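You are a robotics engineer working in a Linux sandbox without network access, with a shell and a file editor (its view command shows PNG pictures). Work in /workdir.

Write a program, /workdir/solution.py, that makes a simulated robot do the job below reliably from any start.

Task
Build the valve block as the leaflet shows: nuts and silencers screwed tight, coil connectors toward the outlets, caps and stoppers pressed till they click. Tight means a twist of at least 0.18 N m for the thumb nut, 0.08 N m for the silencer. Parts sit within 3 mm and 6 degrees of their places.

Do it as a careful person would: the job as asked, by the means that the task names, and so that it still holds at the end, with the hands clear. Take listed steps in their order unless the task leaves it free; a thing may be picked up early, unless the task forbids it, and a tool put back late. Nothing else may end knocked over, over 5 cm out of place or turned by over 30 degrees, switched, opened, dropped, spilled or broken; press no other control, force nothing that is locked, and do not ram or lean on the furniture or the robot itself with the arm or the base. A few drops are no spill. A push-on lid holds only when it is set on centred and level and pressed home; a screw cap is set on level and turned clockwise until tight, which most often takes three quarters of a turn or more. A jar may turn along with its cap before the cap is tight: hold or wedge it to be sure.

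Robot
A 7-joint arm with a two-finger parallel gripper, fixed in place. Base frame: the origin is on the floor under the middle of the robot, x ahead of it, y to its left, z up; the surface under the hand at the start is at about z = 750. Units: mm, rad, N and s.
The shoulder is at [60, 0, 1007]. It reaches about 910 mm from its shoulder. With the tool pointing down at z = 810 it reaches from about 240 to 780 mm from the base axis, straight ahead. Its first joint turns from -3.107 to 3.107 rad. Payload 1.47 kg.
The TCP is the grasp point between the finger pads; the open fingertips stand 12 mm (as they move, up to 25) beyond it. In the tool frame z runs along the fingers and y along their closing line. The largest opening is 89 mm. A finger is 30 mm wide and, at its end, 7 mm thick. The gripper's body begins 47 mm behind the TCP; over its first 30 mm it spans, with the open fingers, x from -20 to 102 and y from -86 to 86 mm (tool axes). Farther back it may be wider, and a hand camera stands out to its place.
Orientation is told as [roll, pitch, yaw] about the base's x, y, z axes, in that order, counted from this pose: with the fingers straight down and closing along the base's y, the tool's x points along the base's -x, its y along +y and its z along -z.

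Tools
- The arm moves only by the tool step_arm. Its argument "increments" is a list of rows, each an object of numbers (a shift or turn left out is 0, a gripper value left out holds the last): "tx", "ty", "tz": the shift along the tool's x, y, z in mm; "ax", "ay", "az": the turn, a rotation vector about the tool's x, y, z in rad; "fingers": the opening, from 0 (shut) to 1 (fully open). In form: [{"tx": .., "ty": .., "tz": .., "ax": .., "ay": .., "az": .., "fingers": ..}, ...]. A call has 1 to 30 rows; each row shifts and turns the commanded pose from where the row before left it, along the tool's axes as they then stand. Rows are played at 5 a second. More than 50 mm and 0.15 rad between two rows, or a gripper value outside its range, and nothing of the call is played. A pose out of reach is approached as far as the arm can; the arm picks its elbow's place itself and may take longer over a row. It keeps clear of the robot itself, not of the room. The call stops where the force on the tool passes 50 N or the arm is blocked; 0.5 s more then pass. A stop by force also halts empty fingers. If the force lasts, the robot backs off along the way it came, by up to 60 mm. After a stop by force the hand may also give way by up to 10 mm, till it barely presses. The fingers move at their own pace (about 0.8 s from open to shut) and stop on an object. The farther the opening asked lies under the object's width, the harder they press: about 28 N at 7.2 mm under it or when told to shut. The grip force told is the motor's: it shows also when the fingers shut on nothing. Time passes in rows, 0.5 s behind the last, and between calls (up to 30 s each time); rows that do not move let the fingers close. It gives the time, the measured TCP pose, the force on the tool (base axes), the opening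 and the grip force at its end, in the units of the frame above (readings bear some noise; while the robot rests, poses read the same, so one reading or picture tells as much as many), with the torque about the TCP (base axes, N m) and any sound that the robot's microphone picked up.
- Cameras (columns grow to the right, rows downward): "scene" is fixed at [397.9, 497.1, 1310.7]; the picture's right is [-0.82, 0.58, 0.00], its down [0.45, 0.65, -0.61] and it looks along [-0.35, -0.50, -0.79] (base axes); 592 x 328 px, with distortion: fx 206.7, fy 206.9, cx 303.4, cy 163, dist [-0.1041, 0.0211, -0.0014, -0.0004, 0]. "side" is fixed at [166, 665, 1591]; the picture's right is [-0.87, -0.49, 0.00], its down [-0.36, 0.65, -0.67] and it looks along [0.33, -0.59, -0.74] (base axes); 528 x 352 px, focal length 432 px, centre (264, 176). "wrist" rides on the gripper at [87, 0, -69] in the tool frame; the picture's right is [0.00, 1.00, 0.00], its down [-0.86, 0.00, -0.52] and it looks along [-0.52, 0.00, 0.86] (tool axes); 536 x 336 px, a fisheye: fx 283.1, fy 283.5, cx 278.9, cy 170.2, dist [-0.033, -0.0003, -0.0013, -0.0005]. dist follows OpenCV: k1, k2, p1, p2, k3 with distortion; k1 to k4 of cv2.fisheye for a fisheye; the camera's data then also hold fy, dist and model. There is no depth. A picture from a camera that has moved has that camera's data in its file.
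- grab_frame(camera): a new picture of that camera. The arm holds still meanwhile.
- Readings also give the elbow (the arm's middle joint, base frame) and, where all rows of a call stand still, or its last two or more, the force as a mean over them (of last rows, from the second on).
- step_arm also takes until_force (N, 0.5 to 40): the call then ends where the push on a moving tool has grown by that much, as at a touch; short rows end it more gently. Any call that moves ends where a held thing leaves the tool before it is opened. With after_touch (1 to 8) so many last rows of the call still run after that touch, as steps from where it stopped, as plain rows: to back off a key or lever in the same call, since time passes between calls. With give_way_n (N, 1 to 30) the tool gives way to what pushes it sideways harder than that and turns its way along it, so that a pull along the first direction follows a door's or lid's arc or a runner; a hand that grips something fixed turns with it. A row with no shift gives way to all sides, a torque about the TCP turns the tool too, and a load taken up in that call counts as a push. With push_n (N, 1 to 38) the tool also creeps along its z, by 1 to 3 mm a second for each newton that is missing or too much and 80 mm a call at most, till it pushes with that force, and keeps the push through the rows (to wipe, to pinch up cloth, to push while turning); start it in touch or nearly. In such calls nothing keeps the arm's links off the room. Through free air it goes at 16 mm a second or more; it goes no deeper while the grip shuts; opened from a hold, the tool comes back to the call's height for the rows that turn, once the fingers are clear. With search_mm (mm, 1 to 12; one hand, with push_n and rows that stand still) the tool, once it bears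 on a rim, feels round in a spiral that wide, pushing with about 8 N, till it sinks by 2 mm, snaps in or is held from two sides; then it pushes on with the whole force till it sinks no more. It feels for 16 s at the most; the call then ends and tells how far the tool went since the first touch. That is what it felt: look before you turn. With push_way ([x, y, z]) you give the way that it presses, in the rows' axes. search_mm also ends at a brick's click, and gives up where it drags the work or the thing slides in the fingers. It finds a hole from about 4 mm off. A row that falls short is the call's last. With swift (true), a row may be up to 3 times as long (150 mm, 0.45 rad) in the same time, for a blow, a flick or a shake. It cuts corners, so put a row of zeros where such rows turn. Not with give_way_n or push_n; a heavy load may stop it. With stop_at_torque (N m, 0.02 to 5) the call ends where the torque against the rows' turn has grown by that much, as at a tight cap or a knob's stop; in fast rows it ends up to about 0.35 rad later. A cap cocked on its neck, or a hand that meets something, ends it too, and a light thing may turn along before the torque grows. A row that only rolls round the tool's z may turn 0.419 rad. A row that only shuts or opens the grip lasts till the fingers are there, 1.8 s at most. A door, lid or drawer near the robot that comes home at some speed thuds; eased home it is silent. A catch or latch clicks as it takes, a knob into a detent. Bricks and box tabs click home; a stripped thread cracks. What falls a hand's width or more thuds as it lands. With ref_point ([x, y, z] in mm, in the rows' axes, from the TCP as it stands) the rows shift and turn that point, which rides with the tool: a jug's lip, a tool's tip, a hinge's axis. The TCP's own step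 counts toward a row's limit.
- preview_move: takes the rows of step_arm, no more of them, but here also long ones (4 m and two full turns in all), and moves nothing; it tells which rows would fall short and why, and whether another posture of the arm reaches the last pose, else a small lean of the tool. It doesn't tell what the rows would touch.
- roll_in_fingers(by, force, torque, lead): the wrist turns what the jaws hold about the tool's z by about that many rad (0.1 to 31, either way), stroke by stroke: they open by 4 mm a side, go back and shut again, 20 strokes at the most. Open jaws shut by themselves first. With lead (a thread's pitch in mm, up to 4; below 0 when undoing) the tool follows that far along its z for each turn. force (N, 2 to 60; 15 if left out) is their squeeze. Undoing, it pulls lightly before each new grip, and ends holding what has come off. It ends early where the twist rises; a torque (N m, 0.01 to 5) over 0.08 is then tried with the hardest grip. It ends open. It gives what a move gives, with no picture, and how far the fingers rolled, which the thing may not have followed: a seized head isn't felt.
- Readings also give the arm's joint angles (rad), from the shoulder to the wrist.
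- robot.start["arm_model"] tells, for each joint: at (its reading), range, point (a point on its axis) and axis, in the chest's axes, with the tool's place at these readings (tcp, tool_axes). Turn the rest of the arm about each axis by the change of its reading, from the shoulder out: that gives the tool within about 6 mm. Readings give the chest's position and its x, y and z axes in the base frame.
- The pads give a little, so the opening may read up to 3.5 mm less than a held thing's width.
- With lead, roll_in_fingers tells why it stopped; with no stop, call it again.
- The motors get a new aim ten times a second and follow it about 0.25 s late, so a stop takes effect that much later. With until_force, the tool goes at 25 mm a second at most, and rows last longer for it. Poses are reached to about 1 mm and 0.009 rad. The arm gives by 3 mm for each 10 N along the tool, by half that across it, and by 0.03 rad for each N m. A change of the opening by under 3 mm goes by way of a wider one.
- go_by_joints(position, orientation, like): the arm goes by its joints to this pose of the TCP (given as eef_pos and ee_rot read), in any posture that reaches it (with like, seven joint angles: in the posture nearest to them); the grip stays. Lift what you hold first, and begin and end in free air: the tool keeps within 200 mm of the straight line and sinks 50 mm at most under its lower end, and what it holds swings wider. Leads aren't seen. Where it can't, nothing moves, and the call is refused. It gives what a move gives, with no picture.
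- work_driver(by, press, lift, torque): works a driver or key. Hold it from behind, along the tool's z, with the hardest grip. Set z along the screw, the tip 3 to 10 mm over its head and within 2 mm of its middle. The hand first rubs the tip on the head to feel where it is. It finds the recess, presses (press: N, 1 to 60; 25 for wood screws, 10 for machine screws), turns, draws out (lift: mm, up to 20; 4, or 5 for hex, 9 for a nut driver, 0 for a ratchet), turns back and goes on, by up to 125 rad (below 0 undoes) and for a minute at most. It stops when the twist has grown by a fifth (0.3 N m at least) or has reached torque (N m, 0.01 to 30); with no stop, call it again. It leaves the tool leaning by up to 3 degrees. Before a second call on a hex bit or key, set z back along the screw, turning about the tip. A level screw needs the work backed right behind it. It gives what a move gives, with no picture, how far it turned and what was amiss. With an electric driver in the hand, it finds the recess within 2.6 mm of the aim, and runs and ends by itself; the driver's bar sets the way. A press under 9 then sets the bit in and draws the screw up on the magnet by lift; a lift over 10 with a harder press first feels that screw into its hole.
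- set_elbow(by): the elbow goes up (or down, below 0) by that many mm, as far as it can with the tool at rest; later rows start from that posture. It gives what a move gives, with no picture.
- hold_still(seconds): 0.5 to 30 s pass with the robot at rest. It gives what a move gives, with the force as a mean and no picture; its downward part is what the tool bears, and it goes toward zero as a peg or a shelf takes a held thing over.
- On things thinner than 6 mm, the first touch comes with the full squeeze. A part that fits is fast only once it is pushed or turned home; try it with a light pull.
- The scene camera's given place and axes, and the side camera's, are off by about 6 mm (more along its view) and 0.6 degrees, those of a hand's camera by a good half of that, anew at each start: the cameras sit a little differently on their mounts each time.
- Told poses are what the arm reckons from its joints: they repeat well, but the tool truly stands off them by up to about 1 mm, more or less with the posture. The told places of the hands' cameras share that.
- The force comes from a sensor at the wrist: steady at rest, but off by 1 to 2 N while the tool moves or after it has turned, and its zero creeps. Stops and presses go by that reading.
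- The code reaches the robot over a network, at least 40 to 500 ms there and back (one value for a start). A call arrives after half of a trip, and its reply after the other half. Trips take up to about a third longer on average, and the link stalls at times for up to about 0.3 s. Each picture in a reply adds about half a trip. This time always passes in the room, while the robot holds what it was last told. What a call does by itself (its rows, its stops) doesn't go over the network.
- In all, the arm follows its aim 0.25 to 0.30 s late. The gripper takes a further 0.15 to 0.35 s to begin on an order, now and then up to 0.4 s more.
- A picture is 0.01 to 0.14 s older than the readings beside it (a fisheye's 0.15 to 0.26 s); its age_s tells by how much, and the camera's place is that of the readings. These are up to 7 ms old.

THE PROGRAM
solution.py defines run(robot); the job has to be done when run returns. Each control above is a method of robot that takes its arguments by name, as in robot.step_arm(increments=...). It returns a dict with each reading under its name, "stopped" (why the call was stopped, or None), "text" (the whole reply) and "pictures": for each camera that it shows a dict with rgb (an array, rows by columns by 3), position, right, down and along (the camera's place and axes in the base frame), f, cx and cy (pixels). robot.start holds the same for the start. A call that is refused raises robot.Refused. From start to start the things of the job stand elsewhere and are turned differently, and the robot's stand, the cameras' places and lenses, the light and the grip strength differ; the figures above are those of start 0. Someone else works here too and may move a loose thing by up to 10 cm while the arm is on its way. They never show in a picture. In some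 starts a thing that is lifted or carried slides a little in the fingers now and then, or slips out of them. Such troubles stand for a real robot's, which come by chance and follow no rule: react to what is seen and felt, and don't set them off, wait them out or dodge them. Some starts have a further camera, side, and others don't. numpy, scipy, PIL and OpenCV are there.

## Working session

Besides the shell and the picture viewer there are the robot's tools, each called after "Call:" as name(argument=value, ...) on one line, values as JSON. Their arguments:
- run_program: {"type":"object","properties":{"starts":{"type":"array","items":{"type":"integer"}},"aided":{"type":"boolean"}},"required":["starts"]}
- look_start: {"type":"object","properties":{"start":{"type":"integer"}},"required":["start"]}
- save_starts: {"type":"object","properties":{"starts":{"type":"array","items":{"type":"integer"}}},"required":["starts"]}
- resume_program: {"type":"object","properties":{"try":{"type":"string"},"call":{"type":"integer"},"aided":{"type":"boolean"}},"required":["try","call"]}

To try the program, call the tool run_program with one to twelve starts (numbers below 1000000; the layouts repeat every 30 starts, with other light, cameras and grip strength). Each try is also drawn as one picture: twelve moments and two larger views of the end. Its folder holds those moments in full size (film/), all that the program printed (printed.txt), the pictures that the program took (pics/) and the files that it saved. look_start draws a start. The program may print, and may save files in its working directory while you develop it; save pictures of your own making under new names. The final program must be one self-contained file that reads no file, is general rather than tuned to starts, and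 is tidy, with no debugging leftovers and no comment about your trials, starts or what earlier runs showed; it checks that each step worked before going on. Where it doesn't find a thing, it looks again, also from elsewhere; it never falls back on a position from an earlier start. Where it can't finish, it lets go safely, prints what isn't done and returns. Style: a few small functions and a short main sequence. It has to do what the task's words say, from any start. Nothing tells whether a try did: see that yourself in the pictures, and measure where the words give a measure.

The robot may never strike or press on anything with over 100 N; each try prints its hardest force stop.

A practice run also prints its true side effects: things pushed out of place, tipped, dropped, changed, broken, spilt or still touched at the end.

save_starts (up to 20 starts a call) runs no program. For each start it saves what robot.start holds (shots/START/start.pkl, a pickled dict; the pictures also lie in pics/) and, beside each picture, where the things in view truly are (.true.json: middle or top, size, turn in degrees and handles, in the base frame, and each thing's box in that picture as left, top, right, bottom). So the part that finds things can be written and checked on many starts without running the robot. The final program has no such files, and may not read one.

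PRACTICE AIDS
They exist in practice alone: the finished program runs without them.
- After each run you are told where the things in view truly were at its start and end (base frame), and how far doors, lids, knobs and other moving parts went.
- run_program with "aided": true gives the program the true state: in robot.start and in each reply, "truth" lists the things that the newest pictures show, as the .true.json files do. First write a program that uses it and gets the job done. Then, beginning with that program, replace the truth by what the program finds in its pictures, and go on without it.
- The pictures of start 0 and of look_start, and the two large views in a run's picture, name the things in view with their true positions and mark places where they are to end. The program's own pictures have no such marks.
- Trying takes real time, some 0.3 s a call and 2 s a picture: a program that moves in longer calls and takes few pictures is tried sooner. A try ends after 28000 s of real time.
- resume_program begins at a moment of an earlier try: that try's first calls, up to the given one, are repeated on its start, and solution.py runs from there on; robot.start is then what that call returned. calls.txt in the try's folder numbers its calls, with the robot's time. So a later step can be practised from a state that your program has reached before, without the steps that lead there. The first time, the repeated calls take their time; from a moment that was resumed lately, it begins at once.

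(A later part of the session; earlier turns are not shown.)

```bash
cd /workdir; cat src/c_parts.py src/d_arm.py
```

```text
# ---------------------------------------------------------------- finding the parts

class Relief:
    """The height of the solids' tops over a patch of the table."""

    def __init__(self, solids, middle, reach, cell):
        self.cell, self.corner = cell, np.asarray(middle)[:2] - reach
        count = np.broadcast_to(np.ceil(2 * np.asarray(reach) / cell).astype(int) + 1, 2)
        self.heights = np.full(count, TABLE, np.float32)
        for s in solids:
            box_reach = (abs(s.pose[:3, :3]) @ s.half)[:2]
            low, high = (np.clip((s.pose[:2, 3] + k * box_reach - self.corner) / cell + 1 + k, 0, count).astype(int)
                         for k in (-1, 1))
            if s.paint != MAT and (high > low).all():
                cells = grid(range(low[0], high[0]), range(low[1], high[1]), [0])[:, :, 0] * cell
                window = self.heights[low[0]:high[0], low[1]:high[1]]
                np.maximum(window, 1200 - cast([s], cells + [*self.corner, 1200], -UP)[0], out=window)
        self.widened = {}

    def under(self, points, margin=0):
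        """The greatest height within the margin of each point; the least, if the margin is below 0."""
        if margin not in self.widened:
            size = 2 * round(abs(margin) / self.cell) + 1
            disc = cv2.getStructuringElement(cv2.MORPH_ELLIPSE, (size, size))
            self.widened[margin] = (cv2.dilate if margin > 0 else cv2.erode)(self.heights, disc)
        row, column = (np.clip((points[..., i] - self.corner[i]) / self.cell + 0.5, 0, self.heights.shape[i] - 1)
                       .astype(np.int32) for i in (0, 1))
        return self.widened[margin][row, column]


Model = namedtuple("Model", "points normals paints tangents ways shown")


@cache
def model(kind, step):
    """Surface points then edge points of a part, and which of them show from each way of looking."""
    faces, normals = gathered(skin, kind.solids, step)
    paints = np.concatenate([np.full(len(skin(s, step)[0]), s.paint) for s in kind.solids])
    edges, tangents = gathered(outline, kind.solids, step)
    rise = spread(np.pi / 2, 0.06) if kind.round else np.arcsin(spread(1, 0.005))
    about = np.arange(len(rise)) * (0 if kind.round else 2.39996)
    ways = np.stack([np.cos(rise) * np.cos(about), np.cos(rise) * np.sin(about), np.sin(rise)], 1)
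    starts = np.concatenate([faces + 0.05 * unit(normals), edges * (1 + 0.3 / np.abs(edges).max(1, keepdims=True))])
    shown = cast(kind.solids, starts + 0.05 * ways[:, None], ways[:, None])[0] > 1000
    shown[:, :len(faces)] |= ((ways @ unit(normals).T < 0.15) & shown[:, :len(faces)].any(0)) & (not kind.round)
    keep = shown.any(0)
    face = keep[:len(faces)]
    return Model(np.float32(np.concatenate([faces, edges])[keep].T), np.float32(normals[face].T), paints[face],
                 np.float32(tangents[keep[len(faces):]].T), ways.T, np.float32(shown[:, keep]))


class Glimpse:
    """A square cut from a picture around a place, to judge poses of a part there."""

    def __init__(self, picture, place, reach, solids):
        camera = picture.camera
        way = place - camera[:3, 3]
        camera = frame(camera[:3, 3], turn(swing(camera[:3, 2], unit(way))) @ camera[:3, :3])
        self.inverse, self.focal = np.linalg.inv(camera), float(np.clip(1.3 * np.linalg.norm(way), 250, 330))
        self.scale = self.focal / np.linalg.norm(way)
        self.half = int(reach * self.scale)
        span = np.arange(-self.half, self.half + 1) / self.focal
        rays = grid(span, span, [1])[:, :, 0].swapaxes(0, 1)
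        colours, depth, known = picture.look(put(camera, rays), solids)
        self.depth = np.float32(depth / np.linalg.norm(rays, axis=-1))
        self.evidence, self.edges, self.maps = evidence(blur(colours, 0.6), known), self.edge_map(colours), {}

    @staticmethod
    def edge_map(colours):
        """Edge strength, near 1 on any clear edge, times the cosine and sine of twice its direction."""
        dx, dy = (cv2.Sobel(blur(colours, 0.7), -1, k, 1 - k) / 8 for k in (1, 0))
        double = np.stack([(dx * dx - dy * dy).sum(-1), (2 * dx * dy).sum(-1)], -1)
        strength = np.linalg.norm(double, axis=-1)
        return double / (cv2.dilate(strength, np.ones((3, 3))) + 25)[..., None]

    def judge(self, kind, step, poses):
        """For each pose: the evidence for it, and the most that it could have had."""
        m = model(kind, step)
        if (kind, step) not in self.maps:
            sigma, paints = 0.25 * step * self.scale, np.unique(m.paints)
            self.maps[kind, step] = (np.vstack([blur(self.evidence(p), sigma) for p in paints]),
                                     np.float32(np.searchsorted(paints, m.paints) * len(self.depth)),
                                     blur(self.edges, sigma))
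        atlas, offsets, edges = self.maps[kind, step]
        local = np.float32(self.inverse @ poses)
        axes, place = local[:, :3, :3], local[:, :3, 3:]
        if kind.round:
            side = unit(np.cross(place[..., 0], axes[..., 2]))
            axes = np.stack([np.cross(side, axes[..., 2]), side, axes[..., 2]], -1)
        eye, count = -unit((axes * place).sum(1)), len(offsets)
        q = axes @ m.points + place
        x, y = (q[:, i] * (self.focal / q[:, 2]) + self.half for i in (0, 1))
        shown = m.shown[(eye @ m.ways).argmax(1)] * np.clip(pick(self.depth, x, y) - q[:, 2] + 3, 0, 1)
        area = np.maximum(eye @ m.normals, 0) * shown[:, :count]
        tx, ty = (axes[:, i] @ m.tangents for i in (0, 1))
        length = np.sqrt(tx * tx + ty * ty) + np.float32(1e-6)
        edge = pick(edges, x[:, count:], y[:, count:])
        edge = (edge[..., 0] * (ty * ty - tx * tx) - edge[..., 1] * 2 * tx * ty) / length
        score = (area * pick(atlas, x[:, :count], y[:, :count] + offsets)).sum(1)
        score += EDGE_WORTH * (shown[:, count:] * (edge - 0.1 * length)).sum(1)
        return np.stack([score, area.sum(1) + 0.4 * EDGE_WORTH * (shown[:, count:] * length).sum(1)])


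EDGE_WORTH = 5.0
COARSE, FINE = 5.0, 2.5


def nudged(poses, steps, size):
    """Poses shifted by steps[..., :3] and turned about their middles by steps[..., 3:] / size."""
    turns = turn(steps[..., 3:].reshape(-1, 3) / size).reshape(steps.shape[:-1] + (3, 3))
    return frame(poses[..., :3, 3] + steps[..., :3], turns @ poses[..., :3, :3])


def climb(judge, poses, size, strides, free=np.ones(6), tries=24):
    """Improves each pose by random search with shrinking strides; the best comes first."""
    for stride in strides:
        steps = RNG.normal(size=(len(poses), tries // 2, 6)) * stride * free
        steps = np.concatenate([steps, -steps], 1)
        scores = judge(nudged(poses[:, None], steps, size).reshape(-1, 4, 4)).reshape(-1, tries)
        best = np.take_along_axis(steps, np.argsort(-scores)[:, :tries // 4, None], 1)
        poses = nudged(poses, np.average(best, 1, np.arange(tries // 4, 0, -1)), size)
    scores = judge(poses)
    return poses[np.argsort(-scores)], scores.max()


def distinct(kind, poses, scores, count):
    """The best poses that differ from each other."""
    marks, chosen = put(poses, [[0, 0, 15], [0, 0, -15]] if kind.round else [[-15, 0, 0], [15, 0, 0]]), []
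    marks = marks.reshape(-1, 6)
    if not kind.round:
        marks = np.c_[marks, 10 * abs(poses[:, :3, 2])]
    while len(chosen) < count and scores.max() > -np.inf:
        chosen.append(scores.argmax())
        scores = np.where(np.linalg.norm(marks - marks[chosen[-1]], axis=1) < 9, -np.inf, scores)
    return poses[chosen]


Part = namedtuple("Part", "kind pose stance score quality")


class Finder:
    """Fits parts to the pictures that show a place."""

    def __init__(self, pictures, place, solids, reach=62, solid_ground=True):
        useful = [p for p in pictures if p.covers(p.project(place), 8)]
        useful.sort(key=lambda p: np.linalg.norm(p.camera[:3, 3] - place) + 400 * hidden(p, place, solids))
        self.place, self.glimpses = place, [Glimpse(p, place, reach, solids) for p in useful[:5]]
        self.ground = Relief(solids if solid_ground else [], place, 80, 1.5)

    def judge(self, kind, step):
        def scores(poses):
            points = put(poses, model(kind, COARSE).points.T[::4])
            sunk = np.clip(self.ground.under(points, -3) - points[..., 2] - 1.5, 0, 3).mean(1)
            seen = sum(g.judge(kind, step, poses)[0] for g in self.glimpses) / max(len(self.glimpses), 1)
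            return seen - 30 * kind.size * sunk
        return scores

    def rate(self, kind, pose):
        """Per picture: the evidence for the pose, and the most that it could have had."""
        return np.array([g.judge(kind, FINE, pose[None])[:, 0] for g in self.glimpses]).reshape(-1, 2)

    def guess(self, kind, count=1600):
        """The likeliest rough poses, out of random ones at rest and askew, and the best one's score."""
        middles = [s.pose[:3, 3] for s in kind.solids if s.paint in (kind.paint, BRASS) and s.round == kind.round]
        stances = RNG.choice(len(kind.stances), count, p=(0.4, 0.4, 0.2))
        axes = turn(np.outer(RNG.uniform(-np.pi, np.pi, count), UP)) @ turn([kind.stances[i][0] for i in stances])
        axes[count // 2:] = Rotation.random(count - count // 2, RNG).as_matrix()
        places = self.place - (axes @ RNG.choice(middles, count)[..., None])[..., 0] + RNG.normal(size=(count, 3)) * 4
        resting = self.ground.under(self.place) + np.array([kind.stances[i][1] for i in stances])
        places[:count // 2, 2] = resting[:count // 2]
        poses, judge = frame(places, axes), self.judge(kind, COARSE)
        return climb(judge, distinct(kind, poses, judge(poses), 8), 0.7 * kind.size, (4, 3, 2.5, 2, 1.5, 1), tries=16)

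    def settle(self, kind, poses):
        """The part, from rough poses; it is taken to rest flat unless the pictures say otherwise."""
        size, coarse, fine = 0.7 * kind.size, self.judge(kind, COARSE), self.judge(kind, FINE)
        poses = np.concatenate([poses, poses[0] @ frame(axes=QUARTERS)])
        poses, _ = climb(fine, distinct(kind, poses, coarse(poses), 3), size, (1.5, 1.2, 1, 0.8), tries=16)
        poses, askew = climb(fine, poses[:1], size, np.geomspace(1, 0.25, 7))
        stance, flat = nearest_stance(kind, poses[0])
        floor = self.ground.under(flat[:3, 3])
        resting = abs(floor + kind.stances[stance][1] - flat[2, 3]) < 4
        flat[2, 3] = floor + kind.stances[stance][1] if resting else flat[2, 3]
        flat, score = climb(fine, flat[None], size, np.geomspace(1, 0.2, 6), np.array([1, 1, not resting, 0, 0, 1]), 16)
        points = put(poses[0], kind.points)
        propped = not resting or (self.ground.under(points, 3) > np.maximum(points[:, 2] - 1.5, floor + 1)).any()
        if score < askew - (0.06 if propped else 0.25) * abs(askew):
            flat, stance, score = poses, None, askew
        rates = self.rate(kind, flat[0]).sum(0)
        return Part(kind, flat[0], stance, score, rates[0] / (rates[1] + 200))


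def hidden(picture, place, solids):
    """The share of a small ball around the place that the picture cannot show."""
    points = (place + 9 * np.r_[np.eye(3), -np.eye(3)[:2]])[None]
    return 1 - picture.sees(points, picture.look(points, solids)[1], 5).mean()


def nearest_stance(kind, pose):
    """The way of resting on a table that is nearest to a pose, and the pose turned into it."""
    up, options = pose[2, :3], []
    for index, (tilt, _, _) in enumerate(kind.stances):
        rest_up = turn(tilt)[2]
        if kind.round:
            options.append((index, np.r_[unit(up[:2]) * np.hypot(*rest_up[:2]), rest_up[2]]))
        else:
            options += [(index, rest_up), (index, rest_up * [1, -1, -1])]
    index, rest_up = max(options, key=lambda option: option[1] @ up)
    axes = pose[:3, :3] @ turn(swing(rest_up, up))
    return index, frame(pose[:3, 3], axes if kind.round or axes[2, 2] > -0.5 else axes * [1, -1, -1])


def seeds(pictures, solids, middle, reach):
    """Places where the pictures agree on the paint of some part that is not yet known, likeliest first."""
    relief = Relief(solids, middle, np.add(reach, 10), CELL)
    cells = grid(*[c + spread(r, CELL) for c, r in zip(middle[:2], np.broadcast_to(reach, 2))], [0])[:, :, 0]
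    floor = np.minimum(relief.under(cells), TABLE + 45)
    paints, found = sorted({kind.paint for kind in KINDS}), []
    for lift in (10, 22):
        points, votes, voters = cells + (floor + lift)[..., None] * UP, dict.fromkeys(paints, 0), 0.7
        for picture in pictures:
            colours, depth, known = picture.look(points, solids)
            sees, tell = picture.sees(points, depth) & (known != ANY), evidence(colours, known)
            voters = voters + sees
            votes = {paint: votes[paint] + sees * tell(paint) for paint in paints}
        for paint in paints:
            share = blur(np.float32(votes[paint] / voters), 1.5 if paint in (BLUE, BLACK) else 0.7)
            peaks = (share > 0.12) & (share == cv2.dilate(share, np.ones((7, 7))))
            found += [(vote, paint, place) for vote, place in zip(share[peaks], points[peaks])]
    return sorted(found, key=lambda seed: -seed[0])


RIVALS = [(CARTRIDGE, SILENCER, CAP), (NUT, BLACK_COIL), (STOPPER,), (BLUE_COIL,)]


def solids_of(parts):
    return [s for part in parts for s in moved(part.kind.solids, part.pose)]


def discover(pictures, solids, middle, reach):
    """The parts in an area that are not among the known solids."""
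    parts, tried = [], []
    for vote, paint, place in seeds(pictures, solids, middle, reach):
        kinds = next(group for group in RIVALS if paint in [kind.paint for kind in group])
        if any(np.linalg.norm(put(p.pose, p.kind.points) - place, axis=1).min() < 9 for p in parts if p.kind in kinds):
            continue
        if any(group is kinds and np.linalg.norm(place - other) < 11 for group, other in tried):
            continue
        tried.append((kinds, place))
        finder = Finder(pictures, place, solids + solids_of(parts))
        guesses = [(kind, *finder.guess(kind)) for kind in kinds]
        best = max(score for _, _, score in guesses)
        fits = [finder.settle(kind, poses) for kind, poses, score in guesses if score > max(0.75 * best, 25)]
        part = max(fits, key=lambda p: p.score, default=None)
        log('seed', round(vote, 2), paint, place, [(k.name, int(s)) for k, _, s in guesses], [(p.kind.name, int(p.score), round(p.quality, 2)) for p in fits])  #DEV
        if part and part.quality > 0.22:
            parts.append(part)
    return parts


# ---------------------------------------------------------------- the arm

DOWN = np.diag([-1.0, 1.0, -1.0])
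SHOULDER = np.array([60.0, 0.0, 1007.0])
FULL_OPENING = 88.8


def hand_axes(yaw, pitch=0.0):
    """Tool axes; a pitch above 0 lifts the camera's side."""
    return turn([0, 0, yaw]) @ turn([0, pitch, 0]) @ DOWN


def bearing(places):
    return np.arctan2(places[..., 1], places[..., 0] - SHOULDER[0])


def wrist(poses):
    return poses[..., :3, 3] - 247 * poses[..., :3, 2]


def twist(poses):
    """The tool's turn about the vertical, apart from its lean."""
    axes = poses[..., :3, :3] @ DOWN
    return np.arctan2(axes[..., 1, 0] - axes[..., 0, 1], axes[..., 0, 0] + axes[..., 1, 1])


def winding(poses):
    """About the angle that the last joint takes."""
    return wrap(bearing(wrist(poses)) - twist(poses) - np.pi)


def stretch(poses):
    """The span of upper arm and forearm that a pose needs; they are 649 mm long together."""
    way = SHOULDER - wrist(poses)
    along = (way * poses[..., :3, 2]).sum(-1)
    return np.hypot(along, np.sqrt((way * way).sum(-1) - along ** 2) - 76)


def strain(poses):
    """What it costs to use a pose: nothing in the middle of the arm's range, infinity beyond it."""
    span, wound, radius = stretch(poses), abs(winding(poses)), np.linalg.norm((wrist(poses) - SHOULDER)[..., :2], axis=-1)
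    cost = 0.4 * np.maximum(span - 615, 0) + 12 * np.maximum(wound - 2.4, 0) + 0.1 * np.maximum(330 - radius, 0)
    return np.where((span < 644) & (wound < 2.97) & (radius > 240) & (poses[..., 2, 2] < -0.4), cost, np.inf)


def effort(start, poses):
    """About how many rows the way to each pose takes."""
    turned = bearing(wrist(poses)) - winding(poses) - bearing(wrist(start)) + winding(start)
    leaned = np.linalg.norm(poses[..., :3, 2] - start[:3, 2], axis=-1)
    return np.maximum(apart(start, poses) / 45, np.hypot(turned, leaned) / 0.14)


@cache
def hand_points(opening):
    """Points on the fingers, and on the rest of the hand, in the tool frame."""
    solids = hand_solids(opening)
    return tuple(np.float32(np.concatenate([gathered(outline, some, edge)[0], gathered(skin, some, face)[0]]))
                 for some, edge, face in ((solids[:4], 5, 12), (solids[4:], 14, 16)))


def room(poses, points, relief, margin):
    """How high the lowest of the points stands over the relief, for each pose."""
    placed = put(np.float32(poses), points)
    return (placed[..., 2] - relief.under(placed, margin)).min(-1)


class Arm:
    """The robot, with the pose that it was last told to take (aim) and the one that it reads (pose)."""

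    def __init__(self, robot):
        self.robot = robot
        self.note(robot.start)
        self.aim = self.pose

    def note(self, reading):
        self.reading, self.opening = reading, reading["grip_width"]
        self.pose = frame(reading["eef_pos"], Rotation.from_euler("xyz", reading["ee_rot"]).as_matrix() @ DOWN)
        trace(self, reading)  #DEV

    def rows(self, path):
        steps = np.linalg.inv([self.aim, *path[:-1]]) @ np.array(path)
        values = np.c_[steps[:, :3, 3], Rotation.from_matrix(steps[:, :3, :3]).as_rotvec()]
        return [dict(zip(("tx", "ty", "tz", "ax", "ay", "az"), row)) for row in values.tolist()]

    def follow(self, poses, stride=48, opening=None, **options):
        """Plays straight lines through the poses; tells whether it came to their end."""
        path = [self.aim]
        for pose in poses:
            start = path[-1]
            spin = Rotation.from_matrix(pose[:3, :3] @ start[:3, :3].T).as_rotvec()
            count = int(max(apart(start, pose) / stride, np.linalg.norm(spin) / 0.147)) + 1
            shares = np.arange(1, count + 1)[:, None] / count
            path += list(frame(start[:3, 3] + shares * (pose - start)[:3, 3], turn(shares * spin) @ start[:3, :3]))
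        rows = self.rows(path[1:])
        if opening is not None:
            rows[0]["fingers"] = opening / FULL_OPENING
        for first in range(0, len(rows), 30):
            self.note(self.robot.step_arm(increments=rows[first:first + 30], **options))
            done = not self.reading["stopped"] and not any(key.startswith("out of reach") for key in self.reading)
            if not done:
                break
        spin = Rotation.from_matrix(path[-1][:3, :3] @ self.pose[:3, :3].T).magnitude()
        self.aim = path[-1] if done and apart(path[-1], self.pose) < 2 and spin < 0.015 else self.pose
        return done

    def settle(self, goal):
        """Goes to a pose close by and corrects what it falls short by."""
        self.follow([goal, goal])
        for _ in range(2):
            error = goal @ np.linalg.inv(self.pose)
            if apart(goal, self.pose) > 0.7 or Rotation.from_matrix(error[:3, :3]).magnitude() > 0.008:
                self.follow([error @ self.aim] * 2)

    def grip(self, opening):
        self.note(self.robot.step_arm(increments=[{"fingers": float(opening / FULL_OPENING)}]))

    def picture(self):
        shot = self.robot.grab_frame(camera="wrist")
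        keep(self, shot)  #DEV
        return Picture(shot["pictures"]["wrist"], self.pose, self.opening)

    def route(self, start, goal, wound, relief, body):
        """Poses from start to goal that keep the body's points above the relief and the wrist in its range."""
        ends = np.array([start, goal])
        windings = np.array([wound + wrap(winding(start) - wound), winding(goal)])
        yaws = bearing(wrist(ends)) - windings - np.pi
        leans = Rotation.from_matrix(ends[:, :3, :3] @ DOWN @ turn(np.outer(-yaws, UP))).as_rotvec()
        count = int(max(apart(start, goal) / 40, np.hypot(yaws[1] - yaws[0], np.linalg.norm(leans[1] - leans[0])) / 0.135))
        shares = np.linspace([1, 0], [0, 1], count + 2)
        poses = frame(shares @ ends[:, :3, 3], turn(shares @ leans) @ turn(np.outer(shares @ yaws, UP)) @ DOWN)
        lowest = put(poses, body)[..., 2].min(-1)
        clear = np.minimum(room(poses, body, relief, 20) - 12, lowest - TABLE - (75 if apart(start, goal) > 100 else 0))
        needed, index = poses[:, 2, 3] + np.maximum(-clear, 0), np.arange(len(poses))
        poses[:, 2, 3] = (needed - 20 * np.maximum(abs(index[:, None] - index) - 1, 0)).max(1)
        return [poses[0]] * bool(clear[0] < 0) + list(poses) + [poses[-1], goal, goal]

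    def in_reach(self, path):
        return "every row is in reach" in self.robot.preview_move(increments=self.rows(path[::-(len(path) // 30 + 1)][::-1]))

    def travel(self, goal, solids, load=(), opening=None, then=()):
        """Goes to a pose over everything, if it and the poses that are to follow are in reach."""
        relief = Relief(solids, (550, 0), (550, 900), 5)
        body = np.concatenate([*hand_points(round(max(self.opening, opening or 0))), np.reshape(load, (-1, 3))])
        wound = self.reading["joint angles"][6]
        for attempt in range(3):
            path = self.route(self.aim, goal, wound, relief, body)
            if attempt == 1:
                hub = frame([520, 0.4 * (goal[1, 3] + self.aim[1, 3]), 950], hand_axes(np.pi))
                turned = [frame(hub[:3, 3], turn([0, 0, bearing(hub[:3, 3]) - bearing(wrist(end))]) @ end[:3, :3])
                          for end in (self.aim, goal)]
                path = self.route(self.aim, turned[0], wound, relief, body)
                path += self.route(*turned, winding(turned[0]), relief, body)
                path += self.route(turned[1], goal, winding(turned[1]), relief, body)
            if self.in_reach(path + list(then)):
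                rise = raised(self.aim, path[0][2, 3] - self.aim[2, 3])
                if apart(rise, self.aim) > 5 and opening is not None:
                    self.follow([rise])
                if not self.follow(path, opening=opening):
                    raise Trouble("the arm was held up on its way")
                return
            log('not in reach', attempt, goal[:3, 3], stretch(goal), winding(goal))  #DEV
        raise Trouble("a pose is out of reach")

    def go_home(self):
        """Goes by its joints to a high pose with the elbow up and the wrist in the middle of its range."""
        home = frame([580, 0, 1080], hand_axes(np.pi, 0.3))
        angles = Rotation.from_matrix(home[:3, :3] @ DOWN).as_euler("xyz")
        self.note(self.robot.go_by_joints(position=home[:3, 3].tolist(), orientation=angles.tolist(),
                                          like=[0, 0.2, 0, 1.6, 0, 1.2, 0]))
        self.aim = self.pose
        self.follow([home, home])


def viewpoint(place, yaw, pitch, distance, aside=0.0):
    """The tool's pose that shows a place above the fingers; drawn back toward the robot if that is too far."""
    axes = hand_axes(yaw, pitch)
    pose = frame(place - axes @ (Picture.mount[:3, 3] + [-0.41 * distance, aside, 0.91 * distance]), axes)
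    while stretch(pose) > 625:
        pose[:2, 3] -= 10 * unit(pose[:2, 3] - SHOULDER[:2])
    return pose
```

```bash
cd /workdir; cat src/e_scene.py dev/hooks.py dev/build.py dev/m_survey.py dev/lib.py
```

```text
# ---------------------------------------------------------------- what stands where

class Scene:
    """What is known of the table, kept up to date through the arm's camera."""

    def __init__(self, arm):
        self.arm, self.fixed, self.loose, self.fitted = arm, list(GROUND), [], []
        self.block = self.plate = self.coils = None

    def solids(self, but=None):
        plate = [] if self.plate is None else moved(PLATE, self.plate)
        return self.fixed + plate + solids_of(p for p in self.loose + self.fitted if p is not but)

    def tour(self, middle, shift=0.0):
        """Pictures of the whole table: two of the block, a far row and a near row."""
        row, pictures = np.array([-370, -125, 125, 370]) + shift, []
        stops = [(0, -20, -4.7, 0.15, 260)] + [(125 - abs(shift), y, -np.pi, 0.4, 265) for y in row]
        stops += [(0, 20, -1.57, 0.15, 260)] + [(-20 - abs(shift), y, -0.5, 0.15, 290) for y in row[::-1]]
        for x, y, yaw, pitch, distance in stops:
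            place = np.array([middle[0] + x, middle[1] + y, TABLE + 20])
            with suppress(Trouble):
                self.arm.travel(viewpoint(place, bearing(place) + yaw, pitch, distance), self.solids(), opening=0)
                pictures.append(self.arm.picture())
        return pictures

    def survey(self, shift):
        """Finds the fixtures, the plate and the parts, and reads the leaflet."""
        self.fixed = list(GROUND)
        self.arm.grip(0)
        self.arm.go_home()
        pictures = [self.arm.picture()]
        rough = find_rectangle(is_grey(redness(pictures, TABLE + 32)), [(91, 286)], TABLE + 32)[0]
        pictures += self.tour(rough[:3, 3], shift)
        self.block = find_block(pictures)
        ahead, aside, _ = np.moveaxis(put(np.linalg.inv(self.block), PLAN), -1, 0)
        grey = is_grey(redness(pictures, TABLE + 20)) & (ahead < 260) & (abs(aside) < 500)
        rack, rack_solids = find_slab(pictures, grey & (aside > 150), 180, 24)
        tray, tray_solids = find_slab(pictures, grey & (aside < -150), 200, 16)
        leaflet = find_leaflet(pictures, (redness(pictures, TABLE + 4) > 0.17) & (ahead > 150) & (abs(aside) < 380))
        self.plate = find_plate(pictures)
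        self.fixed += (moved(BLOCK, self.block) + moved(rack_solids + RACK_HOLES, rack) + moved(tray_solids, tray)
                       + moved(LEAFLET, leaflet) + moved(REST, self.plate))
        self.update(pictures, self.block[:3, 3] + [25, 0, 0], (270, 560))
        panel = drawn_coils(leaflet).mean(0) + 10 * leaflet[:3, 2]
        self.coils = read_coils(self.look(panel, 1) + pictures, leaflet)

    def look(self, place, count, earlier=(), but=None):
        """New pictures of a place, from clear and differing directions, after the earlier ones."""
        poses = np.array([viewpoint(place, bearing(place) + yaw, pitch, distance, aside)
                          for yaw in spread(np.pi, 0.5) for pitch in (-0.15, 0.1, 0.4)
                          for distance in (185, 215, 260) for aside in (-75, 0, 75)])
        eyes, pictures = (poses @ Picture.mount)[:, :3, 3], list(earlier)
        ball = place + 8 * np.r_[np.eye(3), -np.eye(3)[:2]]
        rays = ball - eyes[:, None]
        blocked = (cast(self.solids(but), eyes[:, None], unit(rays))[0] < np.linalg.norm(rays, axis=-1) - 5).mean(1)
        seen = np.array([place - eye for eye in eyes])[:, None] @ (poses @ Picture.mount)[:, :3, :3]
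        body = np.concatenate(hand_points(round(self.arm.opening)))
        cost = strain(poses) + 60 * blocked + 0.12 * np.linalg.norm(place - eyes, axis=1)
        cost += 200 * np.maximum(abs(seen[:, 0, 1] / seen[:, 0, 2] + 0.15) - 0.2, 0)
        cost[room(poses, body, Relief(self.solids(), place, 450, 5), 20) < 12] = np.inf
        for _ in range(count + 4):
            alike = sum(np.maximum(1 - np.linalg.norm(unit(eyes - place) - unit(p.camera[:3, 3] - place), axis=1) / 0.7, 0)
                        for p in pictures)
            choice = np.argmin(cost + effort(self.arm.aim, poses) + 60 * alike)
            if len(pictures) == len(earlier) + count or cost[choice] == np.inf:
                break
            cost[choice] = np.inf
            with suppress(Trouble):
                self.arm.travel(poses[choice], self.solids())
                pictures.append(self.arm.picture())
        return pictures

    def update(self, pictures, middle, reach):
        """Drops the loose parts in an area that the pictures no longer show, and adds those that are new."""
        for part in list(self.loose):
            if (abs(part.pose[:2, 3] - middle[:2]) < reach).all():
                score, most = Finder(pictures, part.pose[:3, 3], self.solids(part), 45).rate(part.kind, part.pose).sum(0)
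                if score < 0.25 * most - 60:
                    log('gone', part.kind.name, part.pose[:3, 3], score, most)  #DEV
                    self.forget(part)
        self.loose += discover(pictures, self.solids(), middle, reach)

    def forget(self, part):
        self.loose = [other for other in self.loose if other is not part]
import pickle, time, os
np.set_printoptions(precision=2, suppress=True, linewidth=200, legacy='1.25')
LOG = open('log.txt', 'w', buffering=1)
PICS = open('pics.pkl', 'wb')
STATE = {'clock': 0, 'n': 0, 'truth': None}
SKIP={'stopped','text','clock','eef_pos','ee_rot','ft_force','ft_torque','grip_width','grip_force','joint angles','elbow',"joints allow a turn about the tool's z of",'chest position','chest axes','truth','pictures','arm_model'}
def log(*a): print(f"[{STATE['clock']:.0f}]", *[round(float(x), 3) if isinstance(x, (float, np.floating)) else x for x in a], file=LOG)
def trace(arm, r):
    STATE['clock'] = r['clock']
    print('   .', r['eef_pos'], r['ee_rot'], 'F', r['ft_force'], 'Tz', r['ft_torque'][2], 'w', r['grip_width'], r['grip_force'], 'J', np.round(r['joint angles'], 1), (r['stopped'] or '')[:50], {k: v for k, v in r.items() if k not in SKIP and not k.startswith(('stopped in', 'mean'))} or '', file=LOG)
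def keep(arm, shot):
    STATE['truth'] = shot.get('truth'); STATE['n'] += 1
    pickle.dump(dict(pictures=shot['pictures'], truth=shot.get('truth', []), read={k: arm.reading[k] for k in ('eef_pos', 'ee_rot', 'grip_width', 'clock')}, mount=Picture.mount, grey=Picture.grey), PICS); PICS.flush()
    print('   . picture', STATE['n'] - 1, file=LOG)
def truly(place):
    if not STATE['truth']: return ''
    t = min(STATE['truth'], key=lambda t: np.linalg.norm(np.array(t['centre']) - place))
    return f"TRUE {t['name'][-9:]} {t['centre']} y{t['yaw']} t{t['tilt']}" if np.linalg.norm(np.array(t['centre']) - place) < 30 else 'TRUE none'
def dump(scene, name):
    pickle.dump(dict(fixed=[tuple(s) for s in scene.fixed], block=scene.block, plate=scene.plate, coils=[k.name for k in scene.coils or []], mount=Picture.mount, grey=Picture.grey,
        loose=[(p.kind.name, *p[1:]) for p in scene.loose], fitted=[(p.kind.name, *p[1:]) for p in scene.fitted]), open(name + '.pkl', 'wb'))
def restore(scene, f):
    d = pickle.load(open(f, 'rb')); K = {k.name: k for k in KINDS}
    scene.fixed = [Solid(*s) for s in d['fixed']]; scene.block = d['block']; scene.plate = d['plate']; scene.coils = [K[n] for n in d['coils']]
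    Picture.mount, Picture.grey = d['mount'], d['grey']
    scene.loose = [Part(K[p[0]], *p[1:]) for p in d['loose']]; scene.fitted = [Part(K[p[0]], *p[1:]) for p in d['fitted']]
import sys,glob
final=len(sys.argv)>1 and sys.argv[1]=='final'
files=sorted(glob.glob('/workdir/src/[a-z]_*.py'))
s=''.join(open(f).read() for f in files)
if final: s=''.join(l for l in s.splitlines(True) if '#DEV' not in l)
else:
    s=s.replace('from collections import namedtuple','import os\nos.environ["OPENBLAS_NUM_THREADS"]="1"\nfrom collections import namedtuple',1)
    s+='\n\n'+open('/workdir/dev/hooks.py').read()
    if len(sys.argv)>1: s+='\n'+open(sys.argv[1]).read()
compile(s,'solution.py','exec'); open('/workdir/solution.py','w').write(s); print(len(s.splitlines()),'lines')
def run(robot):
    arm=Arm(robot); scene=Scene(arm)
    try: scene.survey(0)
    except Trouble as e: print('TROUBLE',e)
    dump(scene,'s0'); log([sum(p.kind is k for p in scene.loose) for k in KINDS],time.process_time())
    for p in [p for p in scene.loose if p.stance!=0][:4]:
        log('LOOK',p.kind.name,p.pose[:3,3]); scene.look(p.pose[:3,3],4,but=p)
    import resource; log('cpu',time.process_time(),resource.getrusage(0).ru_maxrss//1024)
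import glob,pickle,time,sys,os,json
os.environ['OMP_NUM_THREADS']='1'; os.environ['OPENBLAS_NUM_THREADS']='1'
sys.path+=['/workdir/tmp']
for f in sorted(glob.glob('/workdir/src/[a-y]_*.py')): exec(compile(open(f).read(),f,'exec'))
from mont import mont
np.set_printoptions(precision=2,suppress=True,linewidth=170)
MOUNT0=Picture.mount.copy()
def load(run):
    Picture.mount=MOUNT0.copy()
    L=pickle.load(open(run+'/log.pkl','rb')); V=[]
    for r in L:
        T=frame(r['read']['eef_pos'],Rotation.from_euler('xyz',r['read']['ee_rot']).as_matrix()@np.diag([-1.,1,-1]))
        v=Picture(r['pictures']['wrist'],T,r['read']['grip_width']); v.truth=r.get('truth',[]); V.append(v)
    return V
def draw(v,solids,k=2,col=(0,255,255),im=None,step=3):
    if im is None: im=cv2.resize((255*(v.rgb[...,::-1]/255.)**0.75).astype(np.uint8),None,fx=k,fy=k,interpolation=cv2.INTER_CUBIC)
    X,_=gathered(outline,solids,step); X=X[:30000]; d=cast(solids,v.camera[:3,3],unit(X-v.camera[:3,3]))[0]; X=X[v.sees(X,d,1)]
    for p in ((v.project(X)+.5)*k-.5).round().astype(int):
        if 0<=p[0]<im.shape[1] and 0<=p[1]<im.shape[0]: im[p[1],p[0]]=col
    return im
VERB=False
def log(*a):
    if VERB: print(*a)
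NAME={'valve cartridge':'cartridge','solenoid coil':'coil','coil cap':'cap','test port stopper':'stopper','thumb nut':'thumb nut','silencer':'silencer'}
def compare(parts,truth):
    out=[]
    for t in truth:
        if t['name'] not in NAME: continue
        c=np.array(t['centre']); P=[p for p in parts if NAME[t['name']] in p.kind.name]
        cen=lambda p: p.pose[:3,3]-(6*p.pose[:3,0] if not p.kind.round else 0)
        p=min(P,key=lambda p:np.linalg.norm(cen(p)-c),default=None)
        if p is None or np.linalg.norm(cen(p)-c)>15: out.append((t,None,None,None)); continue
        tilt=np.degrees(np.arccos(np.clip(p.pose[2,2],-1,1))); dt=tilt-t['tilt']
        if not p.kind.round: dt=min(dt,180-tilt-t['tilt'],key=abs)
        dy=np.degrees(wrap(yaw_of(p.pose)-np.radians(t['yaw']+90))) if not p.kind.round and t['tilt']<2 else 0
        out.append((t,p,cen(p)-c,(dt,dy)))
    return out
```

View /workdir/start0/pics/000_side.png

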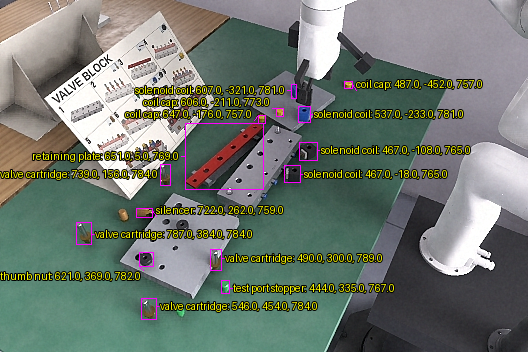

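```bash
cd /workdir; python3 dev/build.py dev/m_survey.py; ls runs/013_start72 runs/013_start72/*/ | head -60; grep -v -E "^   \.|seed" runs/013_start72/log.txt; cat tmp/mont.py; cat dev/base1.py | head -150
```

```text
1067 lines
runs/013_start72:
calls.txt
film
film.png
log.txt
pics
pics.pkl
printed.txt
s0.pkl
solution.py

runs/013_start72/film/:
00_0s.png
01_5s.png
02_11s.png
03_23s.png
04_31s.png
05_37s.png
06_52s.png
07_58s.png
08_63s.png
09_78s.png
10_84s.png
11_85s.png

runs/013_start72/pics/:
000_scene.json
000_scene.png
000_side.json
000_side.png
000_wrist.json
000_wrist.png
005_wrist.json
005_wrist.png
009_wrist.json
009_wrist.png
012_wrist.json
012_wrist.png
016_wrist.json
016_wrist.png
019_wrist.json
019_wrist.png
023_wrist.json
023_wrist.png
026_wrist.json
026_wrist.png
030_wrist.json
030_wrist.png
033_wrist.json
033_wrist.png
037_wrist.json
037_wrist.png
040_wrist.json
040_wrist.png
044_wrist.json
044_wrist.png
048_wrist.json
048_wrist.png
051_wrist.json
051_wrist.png
[40] block [595.04 -50.03 782.  ] -0.003 0.936
[40] slab [630.52 249.5  774.  ] -0.001 (200, 230) [180.89 210.49] 0.97
[40] slab [ 639.15 -350.44  766.  ] -0.001 (200, 210) [201.11 209.73] 0.9
[40] leaflet [827.22 -88.18 753.31] [-0.   -1.07 -0.05] 0.96
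[40] plate [710.22 -50.62 772.33] [ 0.  0. -0.] 0.96
[55] coil reading [ 0.3  -0.1   0.27 -0.09]
[55] [4, 2, 2, 2, 2, 2, 4] 13.156
[55] LOOK silencer [661.82  44.6  759.2 ]
[67] LOOK black coil [ 732.09 -221.06  766.3 ]
[84] cpu 13.635 204
import cv2,sys,numpy as np
def mont(files,dst,cols=2,k=1.5,labels=None):
    ims=[]
    for i,f in enumerate(files):
        im=cv2.imread(f) if isinstance(f,str) else f
        im=cv2.resize(im,None,fx=k,fy=k,interpolation=cv2.INTER_CUBIC)
        cv2.putText(im,(labels[i] if labels else (f if isinstance(f,str) else str(i)))[-40:],(4,14),0,0.45,(0,255,255),1)
        ims.append(im)
    h=max(i.shape[0] for i in ims); w=max(i.shape[1] for i in ims)
    rows=(len(ims)+cols-1)//cols
    M=np.zeros((rows*h,cols*w,3),np.uint8)
    for i,im in enumerate(ims):
        M[i//cols*h:i//cols*h+im.shape[0],i%cols*w:i%cols*w+im.shape[1]]=im
    cv2.imwrite(dst,M)
if __name__=='__main__':
    mont(sys.argv[4:],sys.argv[1],int(sys.argv[2]),float(sys.argv[3]))
import numpy as np, pickle, time, os, sys
from scipy.spatial.transform import Rotation as Rot
np.set_printoptions(precision=2,suppress=True,linewidth=170)
R0=np.diag([-1.,1,-1])
LOG=open('log.txt','w',buffering=1)
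def log(*a): print(*a,file=LOG)
def rot_of(r): return Rot.from_euler('xyz',r['ee_rot']).as_matrix()@R0
def ori(yaw=0,pitch=0,roll=0): return Rot.from_euler('xyz',[roll,pitch,yaw]).as_matrix()@R0
def tip(w): return np.interp(w,[0,12.8,26.8,40,52.8,88.8],[24.7,25,24.8,23.8,22,12])
SKIP={'stopped','text','clock','eef_pos','ee_rot','ft_force','ft_torque','grip_width','grip_force','joint angles','elbow',"joints allow a turn about the tool's z of",'chest position','chest axes','truth','pictures'}
class Arm:
    def __init__(s,robot):
        s.robot=robot; s.last=robot.start; s.log=[]; s.cp=s.p; s.cR=s.R
    @property
    def p(s): return np.array(s.last['eef_pos'],float)
    @property
    def R(s): return rot_of(s.last)
    def took(s,r,tag):
        s.last=r
        log(tag,r['eef_pos'],r['ee_rot'],'F',r['ft_force'],'T',r['ft_torque'],'w',r['grip_width'],r['grip_force'],'cmd-meas',s.cp-s.p,'t',r['clock'],'|',(r['stopped'] or '')[:60],{k:v for k,v in r.items() if k not in SKIP and not k.startswith(('stopped in','mean'))} or '') if tag!='go' or r['stopped'] else 0
        return r
    def sync(s): s.cp=s.p; s.cR=s.R
    def rows(s,p,R,step=45,turn=0.14):
        Ra=s.cR
        rv=Rot.from_matrix(Ra.T@R).as_rotvec(); d=np.asarray(p,float)-s.cp
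        n=int(max(1,np.ceil(np.linalg.norm(d)/step),np.ceil(np.linalg.norm(rv)/turn)))
        out=[]
        for i in range(n):
            t=(Ra@Rot.from_rotvec(rv*i/n).as_matrix()).T@d/n
            out.append(dict(tx=t[0],ty=t[1],tz=t[2],ax=rv[0]/n,ay=rv[1]/n,az=rv[2]/n))
        s.cp=np.array(p,float); s.cR=R
        return [{k:float(v) for k,v in r.items()} for r in out]
    def go(s,*pts,R=None,w=None,step=45,tag='go',rest=1,**kw):
        rows=[]
        for p in pts: rows+=s.rows(p,s.cR if R is None else R,step)
        if w is not None: rows[0]['fingers']=w/88.8
        rows+=[dict(tx=0.)]*rest
        for i in range(0,len(rows),30):
            s.took(s.robot.step_arm(increments=rows[i:i+30],**kw),tag)
            if s.last['stopped']: break
        if s.last['stopped'] or 'push_n' in kw or np.linalg.norm(s.cp-s.p)>2.5: s.sync()
        return s.last
    def dz(s,d,**k): return s.go(s.cp+[0,0,d],**k)
    def still(s,n=2,tag='still',**kw):
        s.took(s.robot.step_arm(increments=[dict(tx=0.)]*n,**kw),tag)
        if kw: s.sync()
    def grip(s,w): s.took(s.robot.step_arm(increments=[dict(fingers=w/88.8)]),'grip')
    def over(s,p,R=None,z=920,**k):
        s.go([s.cp[0],s.cp[1],z],rest=0); s.go([p[0],p[1],z],p,R=R,**k)
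    def snap(s,cam='wrist'):
        r=s.robot.grab_frame(camera=cam); r['read']=s.last; s.log.append(r); pickle.dump(s.log,open('log.pkl','wb')); return r
    def truth(s,near,r=None):
        r=r or s.snap()
        t=min(r['truth'],key=lambda t:np.linalg.norm(np.array(t['centre'])-near)); log('TRUTH',t['name'],t['centre'],t['yaw'],t['tilt'],t['foot_top_z'])
    def roll(s,**k):
        s.took(s.robot.roll_in_fingers(**k),'roll'); s.sync()
```

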